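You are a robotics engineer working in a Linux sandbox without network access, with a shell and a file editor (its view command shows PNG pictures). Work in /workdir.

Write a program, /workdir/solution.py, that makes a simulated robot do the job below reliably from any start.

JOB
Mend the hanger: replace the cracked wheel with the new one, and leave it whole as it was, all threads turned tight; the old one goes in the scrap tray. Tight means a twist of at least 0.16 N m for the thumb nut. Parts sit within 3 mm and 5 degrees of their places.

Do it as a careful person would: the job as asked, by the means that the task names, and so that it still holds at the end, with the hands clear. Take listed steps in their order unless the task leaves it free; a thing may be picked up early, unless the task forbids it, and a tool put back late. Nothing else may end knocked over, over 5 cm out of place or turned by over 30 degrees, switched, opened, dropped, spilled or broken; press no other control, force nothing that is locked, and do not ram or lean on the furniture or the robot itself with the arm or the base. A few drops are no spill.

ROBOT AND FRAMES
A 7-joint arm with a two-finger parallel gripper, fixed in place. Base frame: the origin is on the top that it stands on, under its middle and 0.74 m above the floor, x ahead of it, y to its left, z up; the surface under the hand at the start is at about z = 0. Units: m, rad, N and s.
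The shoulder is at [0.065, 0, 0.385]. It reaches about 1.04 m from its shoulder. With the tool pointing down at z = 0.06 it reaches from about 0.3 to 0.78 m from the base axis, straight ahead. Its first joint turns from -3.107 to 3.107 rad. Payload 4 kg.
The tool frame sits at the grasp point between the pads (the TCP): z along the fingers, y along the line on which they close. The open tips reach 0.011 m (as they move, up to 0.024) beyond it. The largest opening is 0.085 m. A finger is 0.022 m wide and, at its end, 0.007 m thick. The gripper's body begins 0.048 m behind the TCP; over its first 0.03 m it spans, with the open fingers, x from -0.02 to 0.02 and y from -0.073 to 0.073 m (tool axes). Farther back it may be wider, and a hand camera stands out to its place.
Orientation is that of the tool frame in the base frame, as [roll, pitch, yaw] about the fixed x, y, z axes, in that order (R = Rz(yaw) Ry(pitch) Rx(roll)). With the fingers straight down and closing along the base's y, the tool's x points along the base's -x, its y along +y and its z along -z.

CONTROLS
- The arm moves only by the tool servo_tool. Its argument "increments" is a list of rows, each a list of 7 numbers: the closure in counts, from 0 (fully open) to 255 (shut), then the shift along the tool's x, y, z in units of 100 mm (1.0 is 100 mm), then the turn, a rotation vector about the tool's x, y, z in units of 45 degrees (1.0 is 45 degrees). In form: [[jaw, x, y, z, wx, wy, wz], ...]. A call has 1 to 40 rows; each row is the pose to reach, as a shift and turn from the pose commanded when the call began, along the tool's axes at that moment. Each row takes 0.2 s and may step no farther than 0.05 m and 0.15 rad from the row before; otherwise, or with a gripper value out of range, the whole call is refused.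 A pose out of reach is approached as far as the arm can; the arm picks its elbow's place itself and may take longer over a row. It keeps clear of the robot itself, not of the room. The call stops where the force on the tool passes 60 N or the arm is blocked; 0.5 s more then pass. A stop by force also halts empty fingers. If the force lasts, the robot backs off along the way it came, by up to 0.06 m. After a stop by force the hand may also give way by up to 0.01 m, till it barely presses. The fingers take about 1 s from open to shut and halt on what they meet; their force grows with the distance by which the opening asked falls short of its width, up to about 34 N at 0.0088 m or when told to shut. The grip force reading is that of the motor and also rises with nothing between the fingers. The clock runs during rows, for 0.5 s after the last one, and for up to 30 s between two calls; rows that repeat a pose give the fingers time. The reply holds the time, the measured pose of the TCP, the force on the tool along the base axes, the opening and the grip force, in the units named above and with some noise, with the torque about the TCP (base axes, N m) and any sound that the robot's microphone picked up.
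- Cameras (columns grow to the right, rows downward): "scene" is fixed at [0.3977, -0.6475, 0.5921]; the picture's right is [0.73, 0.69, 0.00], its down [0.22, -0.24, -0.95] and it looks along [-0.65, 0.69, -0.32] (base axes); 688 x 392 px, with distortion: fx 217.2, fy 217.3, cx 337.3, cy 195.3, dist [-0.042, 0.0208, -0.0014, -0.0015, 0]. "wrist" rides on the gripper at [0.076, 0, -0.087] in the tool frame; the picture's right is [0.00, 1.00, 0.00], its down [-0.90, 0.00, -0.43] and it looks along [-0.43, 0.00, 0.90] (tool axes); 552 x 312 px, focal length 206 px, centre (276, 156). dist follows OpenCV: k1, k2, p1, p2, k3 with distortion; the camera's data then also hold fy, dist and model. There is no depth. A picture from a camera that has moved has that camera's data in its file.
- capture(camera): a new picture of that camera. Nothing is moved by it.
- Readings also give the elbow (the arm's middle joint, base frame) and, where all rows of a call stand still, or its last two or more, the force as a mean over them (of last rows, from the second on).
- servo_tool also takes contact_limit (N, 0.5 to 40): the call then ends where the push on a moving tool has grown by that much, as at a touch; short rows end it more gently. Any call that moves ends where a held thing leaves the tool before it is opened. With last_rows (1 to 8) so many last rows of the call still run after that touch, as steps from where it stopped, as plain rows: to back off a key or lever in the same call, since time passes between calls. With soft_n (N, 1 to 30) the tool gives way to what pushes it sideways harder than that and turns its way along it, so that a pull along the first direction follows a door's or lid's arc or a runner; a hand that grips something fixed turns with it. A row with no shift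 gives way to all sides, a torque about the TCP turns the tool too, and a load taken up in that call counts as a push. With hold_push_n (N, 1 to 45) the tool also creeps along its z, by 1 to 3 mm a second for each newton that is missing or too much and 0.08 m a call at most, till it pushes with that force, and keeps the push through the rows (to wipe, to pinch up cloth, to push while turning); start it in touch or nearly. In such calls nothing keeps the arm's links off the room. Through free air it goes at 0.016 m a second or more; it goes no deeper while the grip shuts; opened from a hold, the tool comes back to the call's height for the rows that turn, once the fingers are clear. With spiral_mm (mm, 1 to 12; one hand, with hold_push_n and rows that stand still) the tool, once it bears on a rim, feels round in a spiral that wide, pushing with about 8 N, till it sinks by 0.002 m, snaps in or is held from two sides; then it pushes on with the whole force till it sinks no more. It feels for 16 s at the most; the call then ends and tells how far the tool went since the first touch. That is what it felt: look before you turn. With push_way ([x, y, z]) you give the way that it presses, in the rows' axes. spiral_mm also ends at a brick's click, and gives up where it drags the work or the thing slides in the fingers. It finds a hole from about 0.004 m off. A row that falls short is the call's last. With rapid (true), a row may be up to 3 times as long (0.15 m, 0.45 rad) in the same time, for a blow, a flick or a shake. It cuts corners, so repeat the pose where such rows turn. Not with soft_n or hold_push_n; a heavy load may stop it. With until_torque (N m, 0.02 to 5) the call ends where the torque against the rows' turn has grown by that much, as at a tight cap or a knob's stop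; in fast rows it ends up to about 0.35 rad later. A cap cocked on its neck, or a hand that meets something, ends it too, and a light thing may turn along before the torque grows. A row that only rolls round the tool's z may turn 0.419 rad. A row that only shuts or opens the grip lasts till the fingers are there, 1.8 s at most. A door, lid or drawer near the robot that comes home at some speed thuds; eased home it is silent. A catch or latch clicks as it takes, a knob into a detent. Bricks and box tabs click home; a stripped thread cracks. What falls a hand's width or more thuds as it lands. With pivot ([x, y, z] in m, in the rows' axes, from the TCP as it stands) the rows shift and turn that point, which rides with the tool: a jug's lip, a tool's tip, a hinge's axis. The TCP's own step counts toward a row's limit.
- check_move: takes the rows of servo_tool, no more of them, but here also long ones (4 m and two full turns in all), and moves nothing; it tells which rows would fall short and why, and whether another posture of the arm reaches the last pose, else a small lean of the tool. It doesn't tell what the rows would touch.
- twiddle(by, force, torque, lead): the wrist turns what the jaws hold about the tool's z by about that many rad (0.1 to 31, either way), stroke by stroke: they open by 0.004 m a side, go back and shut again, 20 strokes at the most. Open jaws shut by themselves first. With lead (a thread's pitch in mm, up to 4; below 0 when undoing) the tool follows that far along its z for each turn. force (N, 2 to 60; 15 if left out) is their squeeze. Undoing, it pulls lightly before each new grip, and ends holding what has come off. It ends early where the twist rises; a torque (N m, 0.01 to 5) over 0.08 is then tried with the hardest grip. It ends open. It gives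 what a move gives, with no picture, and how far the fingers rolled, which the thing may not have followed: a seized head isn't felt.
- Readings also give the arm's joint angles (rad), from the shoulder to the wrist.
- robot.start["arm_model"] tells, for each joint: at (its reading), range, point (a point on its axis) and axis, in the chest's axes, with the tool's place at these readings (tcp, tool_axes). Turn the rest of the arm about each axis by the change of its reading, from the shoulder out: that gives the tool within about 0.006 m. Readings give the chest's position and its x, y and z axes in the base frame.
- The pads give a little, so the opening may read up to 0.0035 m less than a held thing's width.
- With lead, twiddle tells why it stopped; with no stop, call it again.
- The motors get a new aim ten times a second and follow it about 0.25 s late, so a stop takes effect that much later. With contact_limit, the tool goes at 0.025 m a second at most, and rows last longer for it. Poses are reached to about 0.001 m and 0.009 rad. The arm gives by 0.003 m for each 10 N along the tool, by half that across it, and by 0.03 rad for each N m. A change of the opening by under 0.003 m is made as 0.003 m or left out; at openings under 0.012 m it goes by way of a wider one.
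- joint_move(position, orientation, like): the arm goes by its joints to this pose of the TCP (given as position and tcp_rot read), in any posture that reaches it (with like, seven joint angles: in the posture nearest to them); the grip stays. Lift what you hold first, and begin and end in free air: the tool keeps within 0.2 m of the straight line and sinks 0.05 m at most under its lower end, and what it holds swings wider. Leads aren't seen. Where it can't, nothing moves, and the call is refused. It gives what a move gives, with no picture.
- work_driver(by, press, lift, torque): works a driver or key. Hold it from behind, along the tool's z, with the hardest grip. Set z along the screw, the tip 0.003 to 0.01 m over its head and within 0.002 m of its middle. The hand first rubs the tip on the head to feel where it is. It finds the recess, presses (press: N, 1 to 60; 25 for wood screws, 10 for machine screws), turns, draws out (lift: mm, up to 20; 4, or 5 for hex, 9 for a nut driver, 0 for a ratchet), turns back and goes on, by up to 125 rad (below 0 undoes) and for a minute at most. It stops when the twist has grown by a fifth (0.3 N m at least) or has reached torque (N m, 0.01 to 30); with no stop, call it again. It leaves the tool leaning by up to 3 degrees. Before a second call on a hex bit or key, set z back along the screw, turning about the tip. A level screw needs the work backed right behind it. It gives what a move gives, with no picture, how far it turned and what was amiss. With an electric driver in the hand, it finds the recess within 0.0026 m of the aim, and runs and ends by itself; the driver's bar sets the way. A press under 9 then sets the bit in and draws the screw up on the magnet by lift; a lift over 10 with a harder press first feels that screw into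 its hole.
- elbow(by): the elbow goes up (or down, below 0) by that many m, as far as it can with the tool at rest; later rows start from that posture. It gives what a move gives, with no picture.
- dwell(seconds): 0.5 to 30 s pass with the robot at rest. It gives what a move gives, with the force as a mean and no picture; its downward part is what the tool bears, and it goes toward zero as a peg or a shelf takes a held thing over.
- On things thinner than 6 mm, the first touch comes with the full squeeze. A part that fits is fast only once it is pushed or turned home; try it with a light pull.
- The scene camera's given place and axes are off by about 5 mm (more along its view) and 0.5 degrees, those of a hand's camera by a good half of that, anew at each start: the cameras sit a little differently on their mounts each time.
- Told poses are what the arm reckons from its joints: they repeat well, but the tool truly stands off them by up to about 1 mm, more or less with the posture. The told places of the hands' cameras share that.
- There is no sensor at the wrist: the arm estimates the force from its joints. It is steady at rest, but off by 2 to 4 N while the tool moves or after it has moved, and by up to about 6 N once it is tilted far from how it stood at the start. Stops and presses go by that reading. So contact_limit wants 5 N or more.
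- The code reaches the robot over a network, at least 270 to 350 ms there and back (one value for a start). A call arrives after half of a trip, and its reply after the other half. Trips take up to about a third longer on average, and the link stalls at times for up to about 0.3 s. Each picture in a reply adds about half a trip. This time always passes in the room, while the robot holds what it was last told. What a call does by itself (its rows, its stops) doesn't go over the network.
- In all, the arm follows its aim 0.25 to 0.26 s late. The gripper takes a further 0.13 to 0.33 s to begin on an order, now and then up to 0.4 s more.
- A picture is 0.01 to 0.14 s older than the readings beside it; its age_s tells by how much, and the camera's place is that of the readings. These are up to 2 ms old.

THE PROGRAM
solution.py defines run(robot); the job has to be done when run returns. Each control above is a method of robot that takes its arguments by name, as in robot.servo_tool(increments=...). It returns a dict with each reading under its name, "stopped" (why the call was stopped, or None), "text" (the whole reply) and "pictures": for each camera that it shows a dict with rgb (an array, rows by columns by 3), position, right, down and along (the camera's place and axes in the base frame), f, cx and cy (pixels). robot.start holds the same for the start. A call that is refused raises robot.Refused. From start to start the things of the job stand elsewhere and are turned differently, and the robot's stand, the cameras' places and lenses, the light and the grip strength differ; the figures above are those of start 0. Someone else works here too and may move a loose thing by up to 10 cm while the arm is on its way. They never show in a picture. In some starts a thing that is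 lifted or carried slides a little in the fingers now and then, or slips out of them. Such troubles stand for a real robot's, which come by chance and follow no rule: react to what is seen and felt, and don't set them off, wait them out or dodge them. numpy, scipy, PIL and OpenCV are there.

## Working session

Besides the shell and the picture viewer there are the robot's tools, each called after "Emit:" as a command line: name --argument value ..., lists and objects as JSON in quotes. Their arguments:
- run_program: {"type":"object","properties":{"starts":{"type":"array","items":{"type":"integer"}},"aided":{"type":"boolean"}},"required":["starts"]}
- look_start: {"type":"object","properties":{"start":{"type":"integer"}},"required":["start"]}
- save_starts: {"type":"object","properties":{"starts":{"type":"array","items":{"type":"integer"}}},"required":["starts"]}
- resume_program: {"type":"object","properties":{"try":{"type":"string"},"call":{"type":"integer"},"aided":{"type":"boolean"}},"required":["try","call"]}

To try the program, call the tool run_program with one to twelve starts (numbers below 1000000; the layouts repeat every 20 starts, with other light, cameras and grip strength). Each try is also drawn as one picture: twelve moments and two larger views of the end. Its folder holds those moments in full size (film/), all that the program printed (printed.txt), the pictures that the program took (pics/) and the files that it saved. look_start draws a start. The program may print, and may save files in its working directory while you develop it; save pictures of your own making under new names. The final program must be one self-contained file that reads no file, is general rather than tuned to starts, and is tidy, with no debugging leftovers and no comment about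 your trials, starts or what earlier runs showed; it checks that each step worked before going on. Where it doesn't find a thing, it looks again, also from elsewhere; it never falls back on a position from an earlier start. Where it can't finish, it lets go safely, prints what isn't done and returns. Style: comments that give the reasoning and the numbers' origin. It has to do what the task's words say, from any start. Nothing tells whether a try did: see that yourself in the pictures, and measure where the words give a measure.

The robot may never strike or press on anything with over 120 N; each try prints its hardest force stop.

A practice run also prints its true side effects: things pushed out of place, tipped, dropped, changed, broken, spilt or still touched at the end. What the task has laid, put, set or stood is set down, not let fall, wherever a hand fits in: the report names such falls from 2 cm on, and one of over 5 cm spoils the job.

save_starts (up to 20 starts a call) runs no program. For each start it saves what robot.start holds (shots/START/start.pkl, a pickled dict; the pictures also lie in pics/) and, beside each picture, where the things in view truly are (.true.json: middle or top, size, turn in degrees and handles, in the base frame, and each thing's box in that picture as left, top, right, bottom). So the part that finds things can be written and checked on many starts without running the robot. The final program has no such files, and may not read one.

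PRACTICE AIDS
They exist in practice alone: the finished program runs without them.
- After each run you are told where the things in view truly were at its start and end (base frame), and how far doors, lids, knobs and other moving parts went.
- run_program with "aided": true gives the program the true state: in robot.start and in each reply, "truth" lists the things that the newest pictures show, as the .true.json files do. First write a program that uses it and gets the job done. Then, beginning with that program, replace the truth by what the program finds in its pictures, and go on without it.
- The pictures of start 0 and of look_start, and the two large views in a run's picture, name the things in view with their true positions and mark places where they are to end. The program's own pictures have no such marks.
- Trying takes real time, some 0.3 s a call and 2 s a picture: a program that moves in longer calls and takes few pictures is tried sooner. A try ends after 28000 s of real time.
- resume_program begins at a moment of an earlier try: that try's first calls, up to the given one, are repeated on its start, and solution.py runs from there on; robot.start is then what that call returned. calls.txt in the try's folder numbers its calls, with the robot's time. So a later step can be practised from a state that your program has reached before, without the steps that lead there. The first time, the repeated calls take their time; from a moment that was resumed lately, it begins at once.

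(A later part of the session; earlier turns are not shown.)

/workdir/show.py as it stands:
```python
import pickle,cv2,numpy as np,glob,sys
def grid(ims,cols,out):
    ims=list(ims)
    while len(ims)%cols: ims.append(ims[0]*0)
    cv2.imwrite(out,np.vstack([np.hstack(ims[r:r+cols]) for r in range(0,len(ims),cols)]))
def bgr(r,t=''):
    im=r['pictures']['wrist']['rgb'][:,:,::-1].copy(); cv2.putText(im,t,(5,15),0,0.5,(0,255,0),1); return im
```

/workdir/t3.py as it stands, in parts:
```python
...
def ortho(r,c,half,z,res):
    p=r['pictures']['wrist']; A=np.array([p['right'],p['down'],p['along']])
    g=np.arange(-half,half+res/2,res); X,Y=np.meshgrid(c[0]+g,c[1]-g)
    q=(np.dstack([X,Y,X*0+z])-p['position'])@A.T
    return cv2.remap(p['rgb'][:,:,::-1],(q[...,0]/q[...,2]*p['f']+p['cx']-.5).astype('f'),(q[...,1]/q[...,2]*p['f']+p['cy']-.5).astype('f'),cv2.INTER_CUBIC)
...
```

View /workdir/view/a.png

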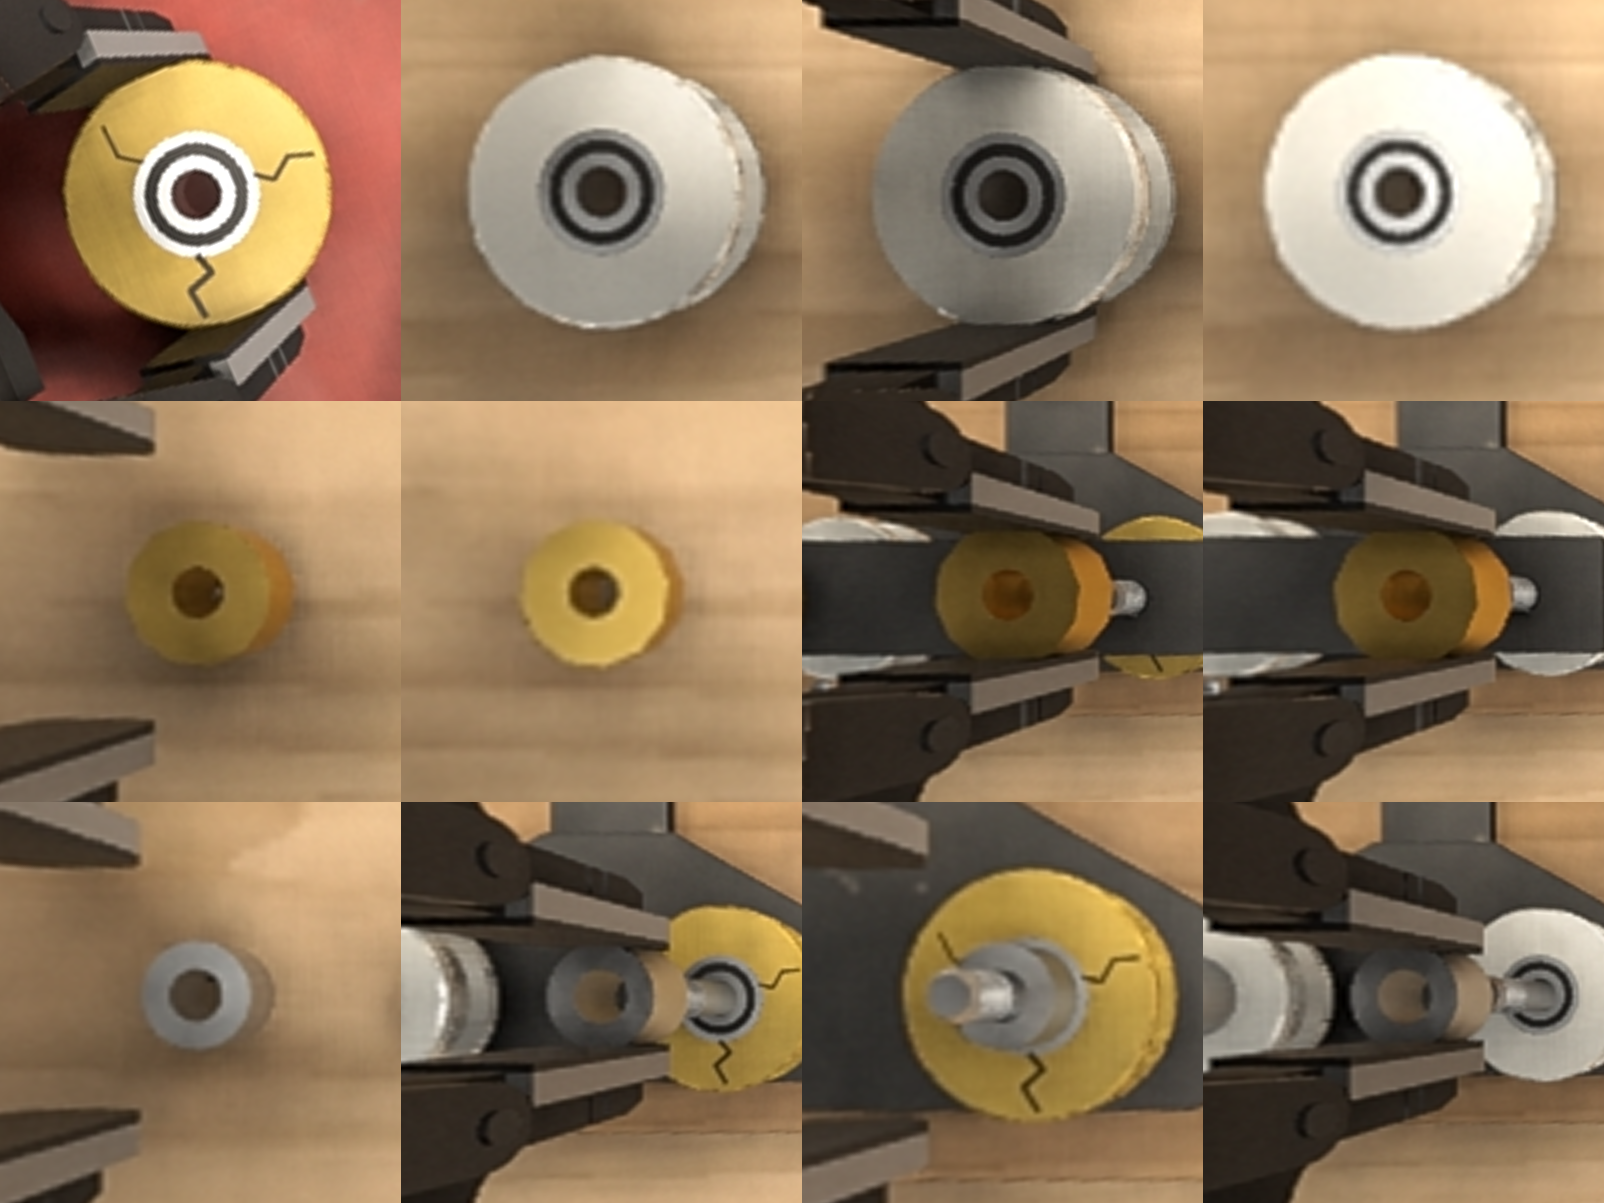

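View /workdir/view/b.png

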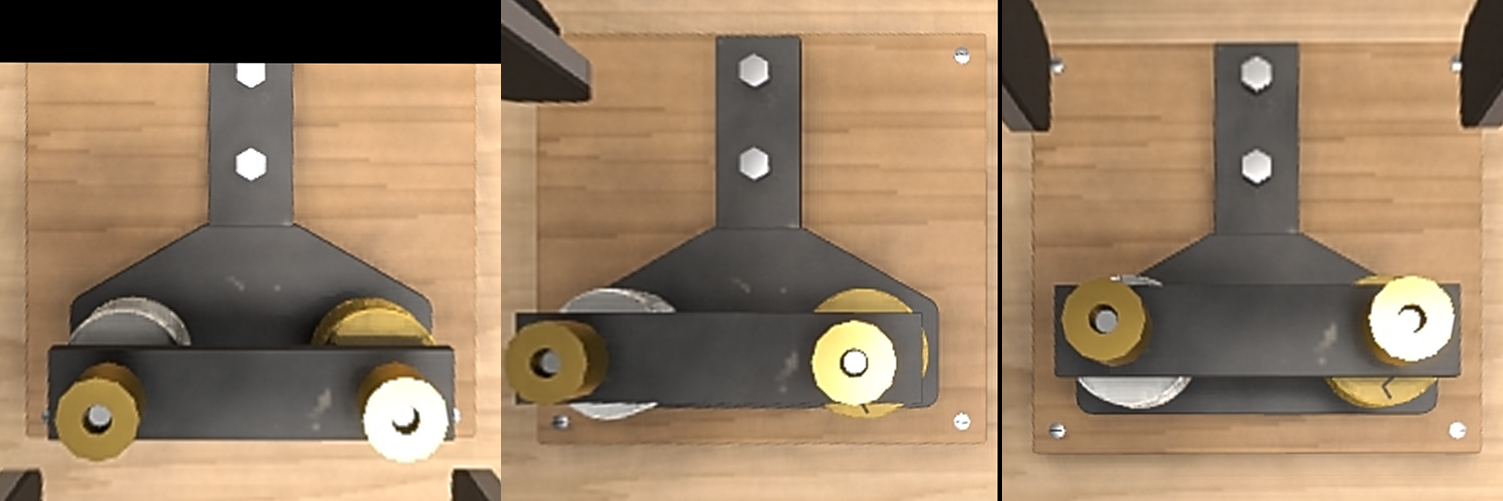

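```bash
cd /workdir; cat > vis.py <<'E'
import cv2
import numpy as np
from scipy.spatial.transform import Rotation

PI = np.pi
UP = np.array([0.0, 0.0, 1.0])


def yaw_matrix(yaw):
    return Rotation.from_euler("z", yaw).as_matrix()


def tip_reach(opening):
    """How far the finger tips stand beyond the TCP: they swing on links 57 mm long."""
    return np.sqrt(0.05715 ** 2 - (opening / 2 - 0.0053) ** 2) - 0.0324


# An outline is a table of edge points: x, y, z, the level normal's x and y, and the depth of
# the wall under the edge where that wall looks like the face (its foot is then what is seen).

def circle(radius, x=0.0, z=0.0, count=36):
    angle = np.arange(count) * 2 * PI / count
    c, s = np.cos(angle), np.sin(angle)
    return np.c_[x + radius * c, radius * s, np.full(count, z), c, s, np.zeros(count)]


def line(a, b, z=0.0, wall=0.0):
    """A straight edge from a to b, with the part on its left."""
    a, b = np.array(a), np.array(b)
    length = np.linalg.norm(b - a)
    count = max(2, int(length / 0.004))
    points = a + np.outer((np.arange(count) + 0.5) / count, b - a)
    normal = np.array([b[1] - a[1], a[0] - b[0]]) / length
    return np.c_[points, np.tile([z, *normal, wall], (count, 1))]


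def rectangle(x, y, z=0.0, wall=0.0):
    corners = [(-x, -y), (x, -y), (x, y), (-x, y)]
    return np.vstack([line(corners[i - 1], corners[i], z, wall) for i in range(4)])


class View:
    """A wrist picture, with the camera's pose and the pixels that the hand leaves free."""

    def __init__(self, picture, tcp, axes, opening, mount):
        self.lab = cv2.cvtColor(picture["rgb"].astype(np.float32) / 255, cv2.COLOR_RGB2Lab)
        self.told_place = np.array(picture["position"])
        self.told_axes = np.array([picture["right"], picture["down"], picture["along"]]).T
        self.focal = picture["f"]
        self.middle = np.array([picture["cx"], picture["cy"]]) - 0.5
        self.tcp, self.tool_axes = tcp, axes
        self.set_mount(mount)
        self.free = self.free_pixels(opening)

    def set_mount(self, mount):
        """mount: the camera's true shift and turn from its told pose, in its own axes."""
        self.place = self.told_place + self.told_axes @ mount[:3]
        self.axes = self.told_axes @ Rotation.from_rotvec(mount[3:]).as_matrix()

    def project(self, points):
        local = (points - self.place) @ self.axes
        return self.focal * local[..., :2] / np.maximum(local[..., 2:], 0.005) + self.middle

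    def free_pixels(self, opening):
        """Blanks the fingers and their links (as boxes in the tool frame) and the palm."""
        def box(x, ys, zs):
            return [[a, b, c] for a in (-x, x) for b in ys for c in zs]

        free = np.ones(self.lab.shape[:2], np.float32)
        tip, half = tip_reach(opening), opening / 2
        finger = box(0.012, (half, half + 0.009), (tip + 0.002, tip - 0.04))
        finger += box(0.012, [half + 0.016], [tip - 0.035])
        links = box(0.02, (half - 0.004, half + 0.024), [tip - 0.034])
        links += box(0.02, (0.005, 0.075), [-0.075])
        for corners in (finger, links):
            for side in (1, -1):
                points = (np.array(corners) * [1, side, 1]) @ self.tool_axes.T + self.tcp
                hull = cv2.convexHull(np.round(self.project(points)).astype(np.int32))
                cv2.fillConvexPoly(free, hull, 0)
        free[int(0.92 * len(free)):] = 0
        free[:2] = free[:, :2] = free[:, -2:] = 0
        return free

    def sample(self, pixels):
        """Lab colours at a 2-D array of pixel places, and which of them are seen."""
        pixels = pixels.astype(np.float32)
        colours = cv2.remap(self.lab, pixels, None, cv2.INTER_CUBIC, borderMode=cv2.BORDER_REPLICATE)
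        return colours, cv2.remap(self.free, pixels, None, cv2.INTER_NEAREST) > 0

    def rectify(self, centre, z, cells, cell):
        """The level plane at z as a map: columns go along x, rows along y."""
        steps = np.arange(-cells, cells + 1) * cell
        x, y = np.meshgrid(centre[0] + steps, centre[1] + steps)
        return self.sample(self.project(np.dstack([x, y, np.full_like(x, z)])))


def edge_directions(view, centre, z, cells, cell):
    """Maps of cos and sin of twice the colour gradient's angle, fading out on weak edges."""
    lab, seen = view.rectify(centre, z, cells, cell)
    gx = cv2.Sobel(lab, cv2.CV_32F, 1, 0, scale=0.125)
    gy = cv2.Sobel(lab, cv2.CV_32F, 0, 1, scale=0.125)
    xx, yy, xy = (gx * gx).sum(2), (gy * gy).sum(2), (gx * gy).sum(2)
    weight = seen / (xx + yy + 3.0 ** 2)    # wood grain and noise stay under 3 Lab units a cell
    return (xx - yy) * weight, 2 * xy * weight


def match(views, outline, centre, half, heights, yaws=(0.0,)):
    """Poses (x, y, z, yaw) at which the outline lies on edges, with scores up to 1, best first."""
    distance = min(np.linalg.norm(v.place - [centre[0], centre[1], np.mean(heights)]) for v in views)
    cell = distance / views[0].focal
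    rim = int(np.hypot(outline[:, 0], outline[:, 1]).max() / cell) + 2
    cells = int(half / cell) + rim
    size = 2 * (cells - rim) + 1
    best, best_pose = np.full((size, size), -1.0), np.zeros((size, size, 2))
    for z in heights:
        maps = {dz: np.mean([edge_directions(v, centre, z + dz, cells, cell) for v in views], axis=0)
                for dz in np.unique(outline[:, 2])}
        for yaw in yaws:
            score = 0
            for dz, pair in maps.items():
                part = outline[outline[:, 2] == dz]
                col, row = np.round(yaw_matrix(yaw)[:2, :2] @ part[:, :2].T / cell).astype(int) + rim
                angle = 2 * (np.arctan2(part[:, 4], part[:, 3]) + yaw)
                for image, values in zip(pair, (np.cos(angle), np.sin(angle))):
                    kernel = np.zeros((2 * rim + 1, 2 * rim + 1), np.float32)
                    np.add.at(kernel, (row, col), values / len(outline))
                    score = score + cv2.matchTemplate(image.astype(np.float32), kernel, cv2.TM_CCORR)
            better = score > best
            best[better], best_pose[better] = score[better], (z, yaw)
    rows, cols = np.nonzero(best == cv2.dilate(best, np.ones((9, 9))))
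    order = np.argsort(-best[rows, cols])[:12]
    return [(best[r, c], np.array([centre[0] + (c - size // 2) * cell, centre[1] + (r - size // 2) * cell,
                                   *best_pose[r, c]])) for r, c in zip(rows[order], cols[order])]


def place_outline(view, outline, pose):
    """The outline's points and normals in the base frame, as this view sees them."""
    turn = yaw_matrix(pose[3])
    points = outline[:, :3] @ turn.T + pose[:3]
    normals = outline[:, 3:5] @ turn[:, :2].T
    facing = ((view.place - points) * normals).sum(1) > 0
    return points - np.outer(facing * outline[:, 5], UP), normals


def nearest_edges(view, outline, pose, reach):
    """For each outline point: the strongest edge within reach pixels across it, and a weight."""
    points, normals = place_outline(view, outline, pose)
    pixels = view.project(points)
    along = view.project(points + 0.001 * np.cross(UP, normals)) - pixels
    across = along[:, ::-1] * [1, -1] / np.linalg.norm(along, axis=1, keepdims=True)
    steps = np.arange(-reach - 1, reach + 1.1, 0.5)
    probes = pixels[:, None] + steps[:, None] * across[:, None]
    samples = [view.sample(probes + side * across[:, None, ::-1] * [1, -1]) for side in (-0.7, 0.7)]
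    colours = (samples[0][0] + samples[1][0]) / 2
    slope = np.linalg.norm(colours[:, 2:] - colours[:, :-2], axis=2)
    index = np.arange(len(slope))
    peak = 1 + np.argmax(slope[:, 1:-1] * np.exp(-0.5 * (steps[2:-2] / reach) ** 2), axis=1)
    before, top, after = (slope[index, peak + k] for k in (-1, 0, 1))
    shift = np.clip(0.5 * (after - before) / np.maximum(2 * top - before - after, 1e-3), -1, 1)
    seen = (samples[0][1] & samples[1][1]).all(1) & (top >= np.maximum(before, after) * 0.95)
    found = pixels + (steps[peak + 1] + 0.5 * shift)[:, None] * across
    return found, across, seen * np.clip((top - 2) / 6, 0, 1)


def fit(views, outline, pose, spread, mount=None, reaches=(3, 2, 1.5, 1.5)):
    """Fits the outline's pose to the edges; given a mount, that is fitted too.

    spread says how far each number may be off. Returns the numbers, and the share of the
    outline that lies within 0.7 pixels of an edge.
    """
    start = np.array(pose if mount is None else [*pose, *mount], float)
    spread = np.maximum(spread, 1e-7)
    state = start.copy()

    def misses(numbers, edges):
        out = []
        for view, (found, across, _) in zip(views, edges):
            if mount is not None:
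                view.set_mount(numbers[4:])
            out.append(((view.project(place_outline(view, outline, numbers)[0]) - found) * across).sum(1))
        return np.concatenate(out)

    for reach in reaches:
        edges = [nearest_edges(view, outline, state, reach) for view in views]
        trust = np.concatenate([edge[2] for edge in edges])
        slopes = np.array([misses(state + 1e-6 * unit, edges) - misses(state - 1e-6 * unit, edges)
                           for unit in np.eye(len(state))]).T / 2e-6 * spread
        for _ in range(4):
            miss = misses(state, edges)
            weight = trust / (1 + (miss / (0.3 * reach)) ** 2) ** 2
            state -= spread * np.linalg.solve(slopes.T @ (slopes * weight[:, None]) + np.eye(len(state)),
                                              slopes.T @ (weight * miss) + (state - start) / spread)
        miss = misses(state, edges)
    return state, np.mean((np.abs(miss) < 0.7) & (trust > 0.2))
E
cat > dat.py <<'E'
from show import *
from vis import *
def mk(r,mount=np.zeros(6)):
    return View(r['pictures']['wrist'],np.array(r['arm']['position']),Rotation.from_euler('xyz',r['arm']['tcp_rot']).as_matrix(),r['arm']['grip_width'],mount)
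def tr(r,n,near=None):
    c=[t for t in r['truth'] if t['name']==n]
    if not c: return None
    return min(c,key=lambda t:np.hypot(*(np.array(t['centre'])[:2]-np.array(r['arm']['position'] if near is None else near)[:2])))
def logs(p): 
    for d in sorted(glob.glob(p)): yield d,pickle.load(open(d+'/log.pkl','rb'))
def draw(v,r,outline,pose,k=2):
    im=cv2.resize(bgr(r),None,fx=k,fy=k,interpolation=cv2.INTER_CUBIC)
    for u in (v.project(place_outline(v,outline,pose)[0])+.5)*k-.5:
        if 0<=u[0]<im.shape[1]-1 and 0<=u[1]<im.shape[0]-1: im[int(round(u[1])),int(round(u[0]))]=(0,255,0)
    return im
def hanger(sx=0.020,ty=0.0565,wx=0.091,wy=0.0175,fx=0.089,fy=-0.030,sy=0.149,rn=0.01425,rh=0.0049,zn=0.082,zb=0.018,tx=0.022):
    o=[line((sx,0.06),(sx,sy-.002),zb,.006),line((-sx,sy-.002),(-sx,.06),zb,.006),line((sx-.002,sy),(-sx+.002,sy),zb,.006),
       line((wx-.01,wy+(ty-wy)*.01/(wx-tx)),(tx,ty),zb,.006),line((-tx,ty),(-wx+.01,wy+(ty-wy)*.01/(wx-tx)),zb,.006),
       line((-.08,fy),(.08,fy),zb,.006),rectangle(.08,.018,.065,.005)]
    for x in(-.055,.055): o+=[circle(rn,x,zn),circle(rh,x,zn,12)]
    return np.vstack(o)
E
cat > t4.py <<'E'
from dat import *
import time
O=hanger()
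for d,L in logs('runs/012_start*'):
    t0=time.time()
    H=np.array([tr(r,'hanger cover plate') for r in L if r['tag']=='cal'][0]['centre'])*[1,1,0]
    v=mk(L[0]); m=match([v],O,[0.45,0.15],0.3,[0.],np.radians(np.arange(-30,31,3)))
    t1=time.time()
    V=[mk(r) for r in L if r['tag']=='cal']
    x,q=fit(V,O,m[0][1],[.01,.01,.001,.05,.003,.003,.003,.006,.006,.006],np.zeros(6),reaches=(10,8,6,4,3,2,1.5,1.5))
    print(d[-3:],np.round([m[0][0],m[1][0]],2),np.round((m[0][1]-[*H,0])*1000),'|',np.round((x-[*H,0,0,0,0,0,0,0])*1000,1),round(q,2),round(t1-t0,1),round(time.time()-t1,1))
grid([draw(v,r,O,x) for v,r in zip(V,L[1:5])],2,'view/a.png')
E
python t4.py
```

```text
118 [0.69 0.26] [-4. -3.  0.  0.] | [ 0.6  0.4  0.2 -1.3  3.5 -1.   1.7  2.5  4.9  3.4] 0.48 0.3 0.1
209 [0.65 0.28] [ 2. -1.  0.  0.] | [ 0.7 -0.1  0.2 -3.8 -1.8 -0.9  1.1  0.5  3.1  3.4] 0.48 0.2 0.1
211 [0.68 0.24] [ 0. -3.  0.  0.] | [-0.1  0.2 -0.2 -6.3 -0.1 -0.9 -1.9  3.3  3.5  5.5] 0.51 0.2 0.1
212 [0.72 0.3 ] [-4. -2.  0.  0.] | [ 0.2 -0.1  0.5 -2.4  0.5 -0.7  4.1  0.6  5.5 -1.6] 0.53 0.2 0.1
213 [0.63 0.25] [ 3. -2.  0.  0.] | [ 1.1 -1.2 -0.1 -2.6 -3.1  0.5 -0.7  1.7  5.5 -1.1] 0.5 0.2 0.1
214 [0.69 0.24] [-1.  5.  0.  0.] | [ 0.4  0.3 -0.3 -0.1 -1.1  2.8 -1.6 -5.5  5.2 -1.6] 0.51 0.2 0.1
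215 [0.68 0.23] [ 3. -0.  0.  0.] | [ 0.5 -0.   0.1 -1.4 -2.1 -1.8  0.1 -4.   4.2 -4. ] 0.55 0.1 0.1
216 [0.7  0.25] [-1. -0.  0.  0.] | [ 0.1 -0.6 -0.  -0.1  0.1  0.5 -0.4 -3.5  1.4  1.3] 0.55 0.2 0.1
217 [0.7  0.26] [-3. -2.  0.  0.] | [-0.4  0.1  0.   2.2 -1.3 -1.3 -0.2  3.3  5.2  1. ] 0.51 0.2 0.1
222 [0.7  0.29] [0. 4. 0. 0.] | [ 0.2  0.3 -0.3 -0.5 -2.7  0.3 -2.7 -4.3  7.   4.8] 0.53 0.2 0.1
223 [0.67 0.27] [0. 4. 0. 0.] | [ 1.4  0.6  0.2 -3.  -0.4  1.6  3.   0.8  4.7  3.2] 0.54 0.2 0.1
230 [0.72 0.26] [ 4. -3.  0.  0.] | [ 0.4  0.5  0.3 -0.3 -1.8 -2.6  1.8  2.5  2.7  0.1] 0.48 0.2 0.1
```

View /workdir/view/a.png

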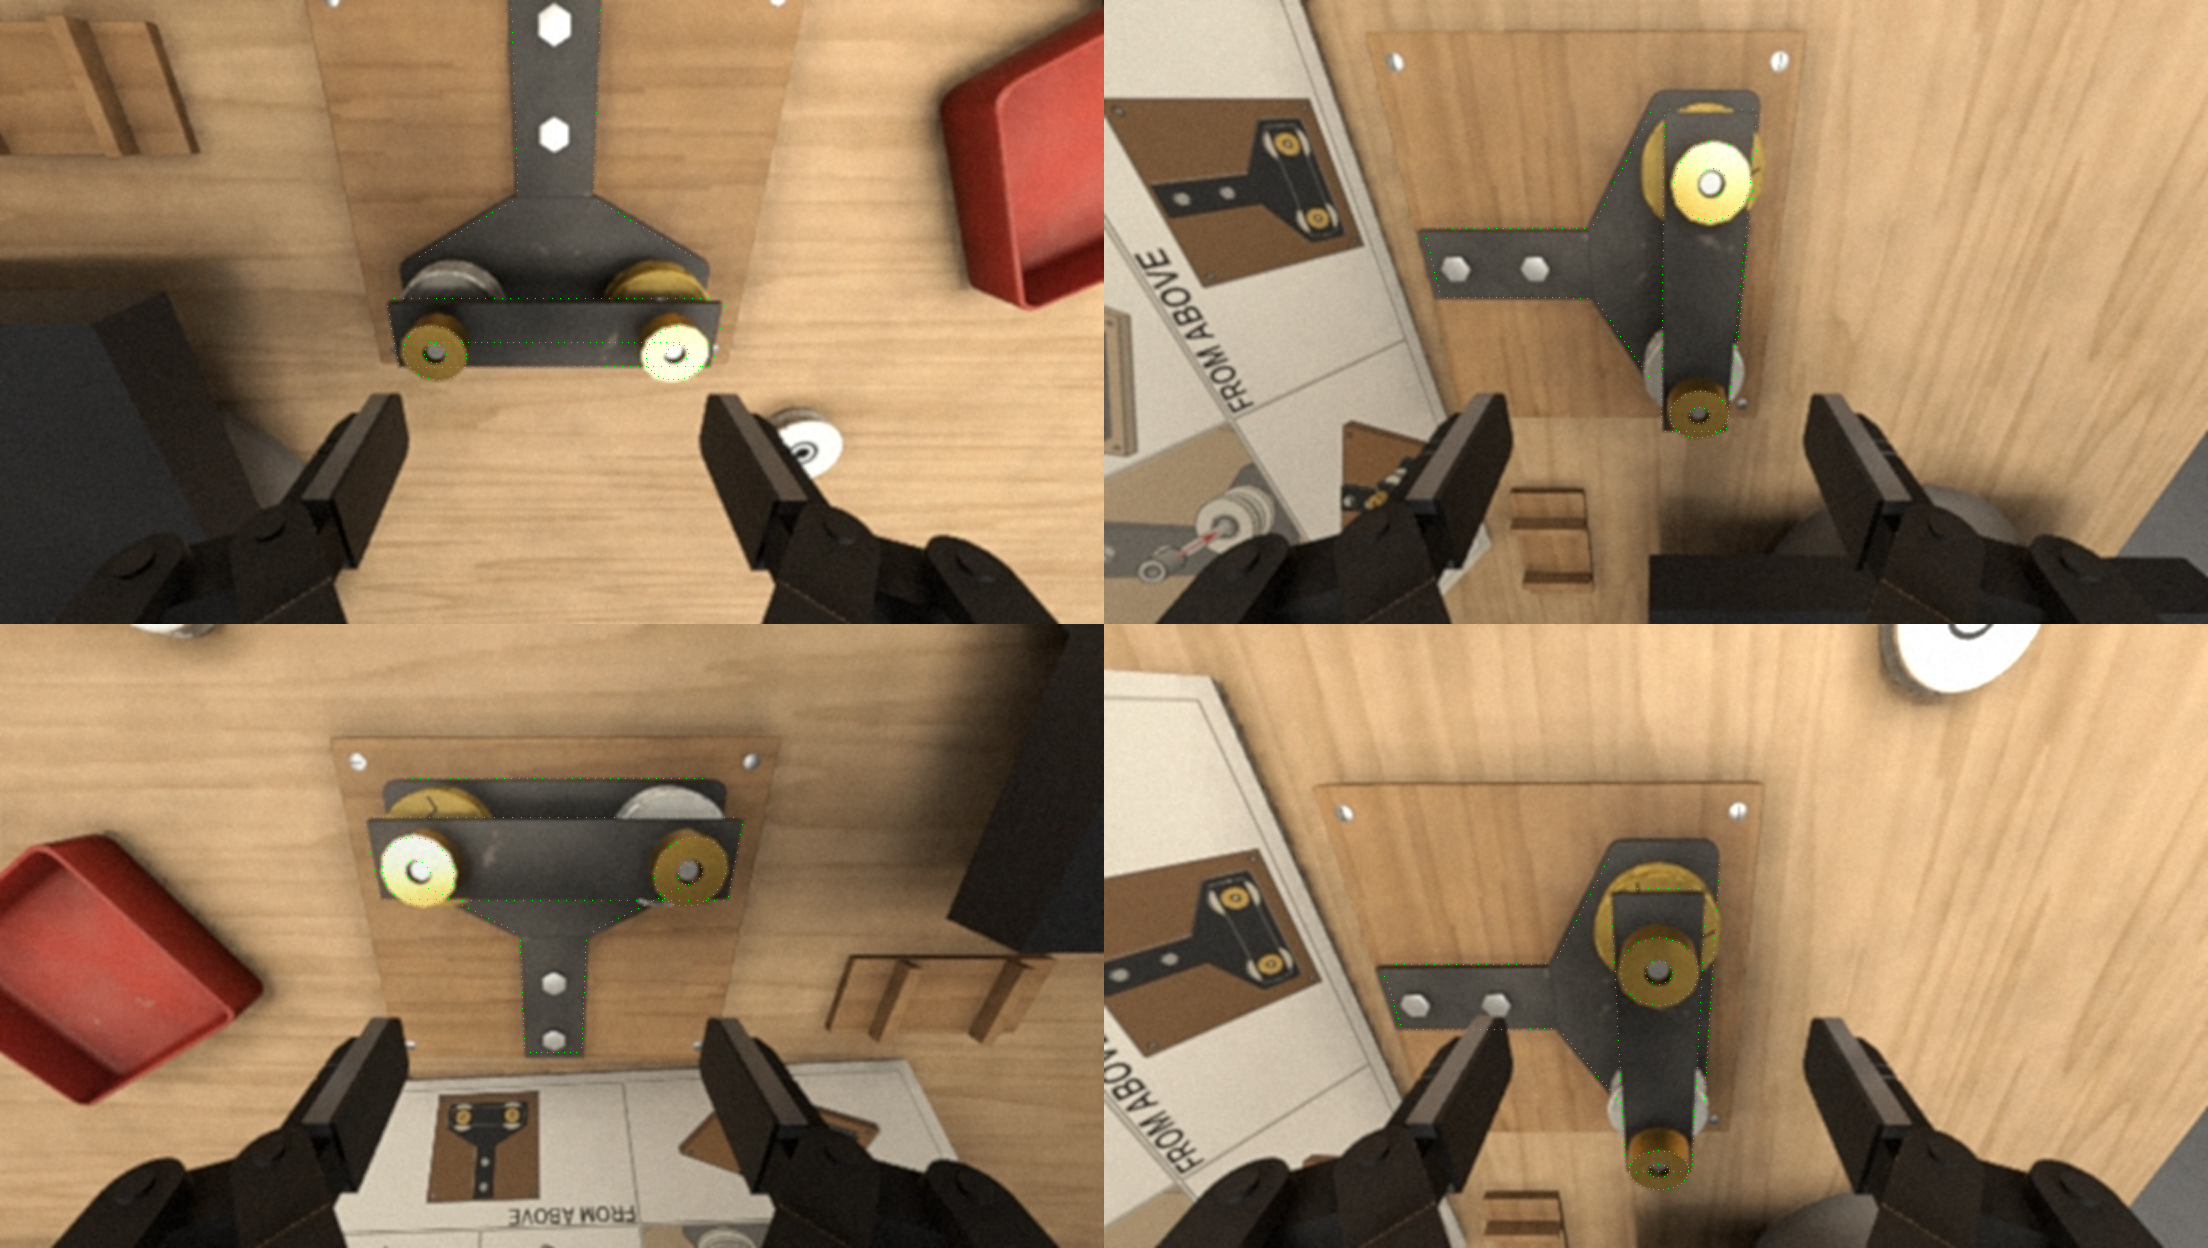

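```bash
cd /workdir; cat > t5.py <<'E'
from dat import *
def hanger2(q):
    sx,sy,t0,t1,fy,zb,wb,rn,rh,zn,px,py,zp,wx,zs,ws=q
    o=[line((sx,0.06),(sx,.146),zs,ws),line((-sx,.146),(-sx,.06),zs,ws),line((.018,sy),(-.018,sy),zs,ws),
       line((.08,t1),(.024,t0),zb,wb),line((-.024,t0),(-.08,t1),zb,wb),
       line((-.08,fy),(.08,fy),zb,wb),line((wx,-.022),(wx,.012),zb,wb),line((-wx,.012),(-wx,-.022),zb,wb)]
    r=rectangle(.08,.018,zp,.005); r[:,0]*=px/.08; r[:,1]*=py/.018; o.append(r)
    for x in(-.055,.055): o+=[circle(rn,x,zn),circle(rh,x,zn,12)]
    return np.vstack(o)
names='sx,sy,t0,t1,fy,zb,wb,rn,rh,zn,px,py,zp,wx,zs,ws'.split(',')
q=np.array([.0205,.15,.0555,.0237,-.030,.018,.006,.01425,.0049,.082,.08,.018,.065,.09,.018,.006])
D=[]
for d,L in logs('runs/01[12]_start*'):
    H=np.array([tr(r,'hanger cover plate') for r in L if r['tag']=='cal'][0]['centre'])*[1,1,0]
    D.append([d,H,[mk(r) for r in L if r['tag']=='cal'],np.array([*H,0,0,0,0,0,0,0])])
S=np.array([.01,.01,.001,.05,.003,.003,.003,.006,.006,.006])
for it in range(5):
    O=hanger2(q); A=np.eye(len(q))/.003**2; b=np.zeros(len(q)); Q=[]
    for e in D:
        d,H,V,x=e
        x,s=fit(V,O,[*H,0],S,np.zeros(6),reaches=(8,6,4,3,2,1.5,1.5)); e[3]=x; Q.append(s)
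        E=[nearest_edges(v,O,x,2) for v in V]
        def res(q,x):
            o=hanger2(q); out=[]
            for v,(f,a,w) in zip(V,E): v.set_mount(x[4:]); out.append(((v.project(place_outline(v,o,x)[0])-f)*a).sum(1))
            return np.concatenate(out)
        r=res(q,x); w=np.concatenate([k[2] for k in E])/(1+(r/.7)**2)**2
        Jq=np.array([(res(q+1e-7*u,x)-r)/1e-7 for u in np.eye(len(q))]).T; Jx=np.array([(res(q,x+1e-7*u)-r)/1e-7 for u in np.eye(10)]).T
        Hxx=Jx.T@(Jx*w[:,None])+np.diag(1/(S*[.02,.02,.2,.02,1,1,1,1,1,1])**2); Hxq=Jx.T@(Jq*w[:,None])
        gx=Jx.T@(w*r)+(x-[*H,0,0,0,0,0,0,0])/(S*[.02,.02,.2,.02,1,1,1,1,1,1])**2
        A+=Jq.T@(Jq*w[:,None])-Hxq.T@np.linalg.solve(Hxx,Hxq); b+=Jq.T@(w*r)-Hxq.T@np.linalg.solve(Hxx,gx)
    q-=np.linalg.solve(A,b); print(dict(zip(names,np.round(q*1000,2).tolist())),np.mean(Q))
X=np.array([(x-[*H,0,0,0,0,0,0,0])*1000 for d,H,V,x in D]); np.set_printoptions(suppress=True,linewidth=200); print(np.round(X,1)); print(X.mean(0).round(2),X.std(0).round(2))
E
python t5.py
```

```text
{'sx': 20.94, 'sy': 150.94, 't0': 57.22, 't1': 23.43, 'fy': -30.04, 'zb': 17.14, 'wb': 4.42, 'rn': 14.68, 'rh': 4.98, 'zn': 81.13, 'px': 79.81, 'py': 17.82, 'zp': 64.54, 'wx': 89.97, 'zs': 16.7, 'ws': 4.05} 0.538963963963964
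{'sx': 21.05, 'sy': 152.31, 't0': 59.4, 't1': 23.1, 'fy': -30.04, 'zb': 16.95, 'wb': 3.87, 'rn': 14.82, 'rh': 5.04, 'zn': 81.0, 'px': 79.74, 'py': 17.76, 'zp': 64.55, 'wx': 89.98, 'zs': 16.46, 'ws': 3.6} 0.6467217217217217
{'sx': 21.08, 'sy': 154.73, 't0': 59.74, 't1': 23.72, 'fy': -30.04, 'zb': 16.83, 'wb': 3.62, 'rn': 14.87, 'rh': 5.07, 'zn': 80.98, 'px': 79.72, 'py': 17.73, 'zp': 64.59, 'wx': 89.99, 'zs': 16.41, 'ws': 3.47} 0.6822572572572572
{'sx': 21.1, 'sy': 155.05, 't0': 59.81, 't1': 24.85, 'fy': -30.06, 'zb': 16.65, 'wb': 3.3, 'rn': 14.89, 'rh': 5.08, 'zn': 80.96, 'px': 79.71, 'py': 17.72, 'zp': 64.59, 'wx': 90.03, 'zs': 16.32, 'ws': 3.36} 0.7111611611611611
{'sx': 21.11, 'sy': 155.15, 't0': 59.69, 't1': 26.23, 'fy': -30.07, 'zb': 16.51, 'wb': 3.05, 'rn': 14.9, 'rh': 5.08, 'zn': 80.94, 'px': 79.71, 'py': 17.72, 'zp': 64.59, 'wx': 90.04, 'zs': 16.3, 'ws': 3.32} 0.7215965965965966
[[-0.5 -0.3 -0.3 -0.1  0.2 -2.  -3.6 -2.7  0.9 -4.2]
 [-0.3  0.6  0.   2.8  0.7  1.1  0.8 -2.4  5.5  0.6]
 [-1.2  0.3 -0.4  2.5 -0.3  1.1 -2.6  1.8 -4.2 -1.2]
 [ 0.2 -0.1 -0.3 -0.7  1.7  2.9 -1.5 -5.3 -0.9 -4. ]
 [-0.2 -0.1 -0.7  5.9  1.   1.8 -5.6 -4.9  1.8 -2.3]
 [-0.4  0.1 -0.1 -1.6  1.4 -1.7 -1.6  2.7  2.5 -0.4]
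 [ 0.1 -0.2 -0.3  2.9  0.7 -2.7 -4.5  0.9  6.1 -3.3]
 [-0.1  0.5 -0.1 -0.4 -0.3 -3.5 -2.9 -1.8 -3.1  2.1]
 [ 0.4 -0.   0.1 -2.1 -1.8  0.4  1.5  4.6 -6.7  2.4]
 [ 0.1  0.2 -0.3 -1.5  0.6  2.6 -1.2  0.9  0.  -2.5]
 [ 0.6  0.5  0.3  0.5  3.9 -1.1  2.8  3.1  3.   2. ]
 [ 0.7  0.   0.4 -0.7 -0.3  1.2  4.8  0.4  0.8  0.4]
 [ 0.6  0.5  0.3  0.1  3.9 -1.1  2.8  2.8  2.8  2.5]
 [ 0.1 -0.3  0.2 -2.8 -0.4 -1.3  1.2 -0.7 -2.1  2.1]
 [-0.5 -0.  -0.1 -4.7  0.9 -1.1 -1.5  3.5 -0.3  4.6]
 [-0.1 -0.2  0.5  0.2  1.  -1.   4.4  0.5  3.1 -2.6]
 [ 0.4 -1.4 -0.1 -3.1 -2.   0.1 -0.9  0.6  1.4 -1.8]
 [-0.2  0.  -0.3  1.7 -0.3  2.3 -1.6 -6.6  2.5 -3.1]
 [ 0.1 -0.2  0.2  0.6 -1.3 -2.3  0.2 -5.1  1.1 -4.8]
 [-0.4 -0.7  0.   1.2  1.   0.3 -0.3 -3.3 -2.7  0.6]
 [-1.  -0.1  0.1  4.  -0.7 -1.6 -0.1  2.8  3.3  0.4]
 [-0.3  0.1 -0.2  0.6 -2.  -0.1 -2.7 -4.9  4.2  4.1]
 [ 1.   0.6  0.3 -1.5  0.1  1.2  3.3 -0.   2.8  3.2]
 [-0.1  0.2  0.4  0.9 -0.6 -3.1  1.8  1.4 -1.9 -1.4]]
[-0.05 -0.   -0.01  0.19  0.29 -0.31 -0.29 -0.49  0.84 -0.28] [0.5  0.43 0.3  2.33 1.48 1.79 2.7  3.17 3.04 2.7 ]
```

```bash
cd /workdir; sed -i 's/^q=np.array(.*/q=np.array([.0211,.155,.0597,.0275,-.030,.0165,.003,.0149,.0051,.081,.0797,.0177,.0646,.09,.0163,.0033])/' t5.py; python t5.py | sed -n '1,5p;$p'
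```

```text
{'sx': 21.1, 'sy': 155.12, 't0': 59.44, 't1': 27.6, 'fy': -30.03, 'zb': 16.57, 'wb': 3.18, 'rn': 14.91, 'rh': 5.09, 'zn': 80.95, 'px': 79.71, 'py': 17.71, 'zp': 64.58, 'wx': 90.01, 'zs': 16.33, 'ws': 3.33} 0.7530030030030029
{'sx': 21.1, 'sy': 155.17, 't0': 59.39, 't1': 27.61, 'fy': -30.05, 'zb': 16.6, 'wb': 3.24, 'rn': 14.91, 'rh': 5.09, 'zn': 80.94, 'px': 79.71, 'py': 17.72, 'zp': 64.58, 'wx': 90.01, 'zs': 16.32, 'ws': 3.32} 0.7533283283283283
{'sx': 21.11, 'sy': 155.18, 't0': 59.37, 't1': 27.61, 'fy': -30.05, 'zb': 16.61, 'wb': 3.28, 'rn': 14.91, 'rh': 5.09, 'zn': 80.93, 'px': 79.71, 'py': 17.72, 'zp': 64.58, 'wx': 90.01, 'zs': 16.31, 'ws': 3.31} 0.7526776776776777
{'sx': 21.11, 'sy': 155.19, 't0': 59.37, 't1': 27.62, 'fy': -30.05, 'zb': 16.62, 'wb': 3.29, 'rn': 14.91, 'rh': 5.09, 'zn': 80.93, 'px': 79.71, 'py': 17.72, 'zp': 64.58, 'wx': 90.01, 'zs': 16.31, 'ws': 3.31} 0.7527777777777778
{'sx': 21.11, 'sy': 155.19, 't0': 59.37, 't1': 27.62, 'fy': -30.05, 'zb': 16.62, 'wb': 3.3, 'rn': 14.91, 'rh': 5.09, 'zn': 80.93, 'px': 79.71, 'py': 17.72, 'zp': 64.58, 'wx': 90.01, 'zs': 16.3, 'ws': 3.3} 0.7529029029029028
[-0.04 -0.02 -0.01  0.31  0.39 -0.34 -0.32 -0.63  0.34 -0.51] [0.51 0.44 0.3  2.3  1.48 1.8  2.7  3.19 3.04 2.74]
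```

```bash
cd /workdir; sed -n '/^def run/,$p' runs/010_start1/solution.py | cut -c1-220; grep -v '^     T' runs/010_start1/printed.txt | cut -c1-260 | grep -n -E 'spiral|contact|hold|until' | cut -c1-330 | head -30
```

```text
def run(robot):
    a=Arm(robot); a.jaw=255
    H=np.array([0.5,0.24,0]); A=H+[0.055,0,0]; B=H-[0.055,0,0]; Z=np.array([0,0,1.])
    def spiral(zend,w=3,f=8):
        for i in range(4):
            a.go(a.cp,hold=3,hold_push_n=f,spiral_mm=w)
            if a.p[2]<zend+0.002: break
    def pick(p,z,jaw):
        a.go([*p[:2],0.12],down(0),jaw=jaw); a.shot(); a.go([*p[:2],z+0.04]); a.shot(); a.go([*p[:2],z],step=0.01); a.go(a.cp,jaw=255,hold=0); a.shot(); a.go([*p[:2],0.12],step=0.02)
    print('WHEEL'); a.go(A+[0.002,0.001,0.104],down(0)); spiral(0.0525); a.truth('cracked wheel')
    a.go(a.cp,jaw=30,hold=0); a.go(A+Z*0.12)
    T=np.array([0.815,0.323,0]); yaw=np.arctan2(T[1],T[0]-0.06); R=down(yaw,0.55)
    a.go(A+Z*0.12,R); g=A+Z*0.039-R[:,2]*0.009
    a.go(g-R[:,2]*0.0+Z*0.02); a.go(g,step=0.01); a.go(a.cp,jaw=255,hold=0); a.shot(); a.go(g+Z*0.065,step=0.005); a.truth('cracked wheel')
    g=T+Z*0.013-R[:,2]*0.009
    a.go(g+Z*0.08); a.shot(); a.go(g+Z*0.01); a.go(g-Z*0.004,contact_limit=6,step=0.002); a.shot(); a.truth('cracked wheel'); a.go(a.cp,jaw=40,hold=0); a.go(g+Z*0.09); a.shot(); a.truth('cracked wheel')
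    print('NEW'); pick([0.694,0.136],0.0225,30); a.go(A+[-0.001,0.0015,0.12]); a.shot(); a.go(a.cp-Z*0.015); spiral(0.0525); a.truth('wheel'); a.go(a.cp,jaw=30,hold=0); a.go(A+Z*0.12); a.shot()
    print('SPACER'); pick([0.441,0.099],0.0262,140); a.go(A+[0.002,-0.001,0.12]); a.shot(); a.go(a.cp-Z*0.012); spiral(0.0742); a.truth('steel spacer'); a.go(a.cp,jaw=140,hold=0); a.go(A+Z*0.12); a.shot()
    print('PLATE'); pick([0.24,0.35],0.035,90); a.go(H+[0.002,-0.001,0.12]); a.shot(); a.go(a.cp-Z*0.024); spiral(0.075); a.truth('hanger cover plate'); a.go(a.cp,jaw=90,hold=0); a.go(H+Z*0.12); a.shot()
    print('NUT'); pick([0.5,0.1],0.0255,125); a.go(A+[0.002,-0.001,0.12]); a.shot(); a.go(a.cp,down(1.9)); a.go(a.cp-Z*0.014); 
    a.go(a.cp,hold=3,hold_push_n=8,spiral_mm=3); a.truth('thumb nut'); a.shot()
    a.roll(4.6,hold_push_n=5); a.truth('thumb nut')
    a.go(a.cp+Z*0.004,hold=2); a.truth('thumb nut')
    pickle.dump(a.log,open('log.pkl','wb'))
3:541 servo4 hold_push_n=8 spiral_mm=3 p [553.7 239.9  87.1] r [3.135, -0.007, -0.004] F [-0.7 -0.3  6.2] Tz 0.23 w 55.0 gf 43 q7 -0.445 the tool went since the first touch: [-0.0036, -0.0014, -0.0131] stopped in row 4: it sank and bears again, or is held from t
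4:547 servo4 hold_push_n=8 spiral_mm=3 p [554.3 240.4  52. ] r [3.135, 0.0, -0.003] F [-1.1 -0.2  3.5] Tz 0.25 w 55.0 gf 43 q7 -0.442 the tool went since the first touch: [0.0007, 0.0003, -0.0349] stopped in row 4: it sank and bears again, or is held from two si
14:568 servo8 contact_limit=6 p [811.3 321.1  26.7] r [3.142, -0.55, 0.399] F [-1.5  1.6  1.1] Tz -0.05 w 54.7 gf 43 q7 -0.14 stopped in row 6: the force on the tool changed by as much as was asked; the commanded pose now lies on the row's line, as far along as t
25:594 servo4 hold_push_n=8 spiral_mm=3 p [555.1 240.4  53.1] r [3.135, 0.005, 0.009] F [-0.6 -1.1  2.9] Tz 0.25 w 54.1 gf 43 q7 -0.487 the tool went since the first touch: [0.0005, 0.0003, -0.035] stopped in row 4: it sank and bears again, or is held from two si
36:620 servo4 hold_push_n=8 spiral_mm=3 p [555.  239.8  73.5] r [-3.141, -0.004, 0.002] F [-1.1  0.7  6.4] Tz 0.23 w 19.8 gf 44 q7 -0.473 the tool went since the first touch: [-0.0013, 0.0009, -0.0169] stopped in row 4: it sank and bears again, or is held from tw
47:647 servo4 hold_push_n=8 spiral_mm=3 p [499.3 239.6  75.2] r [3.14, -0.007, 0.0] F [-0.2  0.2  4.4] Tz 0.15 w 35.5 gf 44 q7 -0.527 the tool went since the first touch: [-0.0034, 0.0003, -0.018] stopped in row 4: it sank and bears again, or is held from two sid
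59:678 servo4 hold_push_n=8 spiral_mm=3 p [554.7 240.3  99.4] r [-3.14, 0.009, 1.895] F [-0.6 -0.8  8.3] Tz 0.18 w 27.2 gf 44 q7 1.04 the tool went since the first touch: [-0.0029, 0.0015, -0.0037] stopped in row 4: it sank and bears again, or is held from two si
60:687 servo14 hold_push_n=5 p [554.4 239.8  98. ] r [-3.136, -0.007, -2.707] F [-1.4 -1.3  4.6] Tz 0.23 w 27.2 gf 44 q7 -2.623
```

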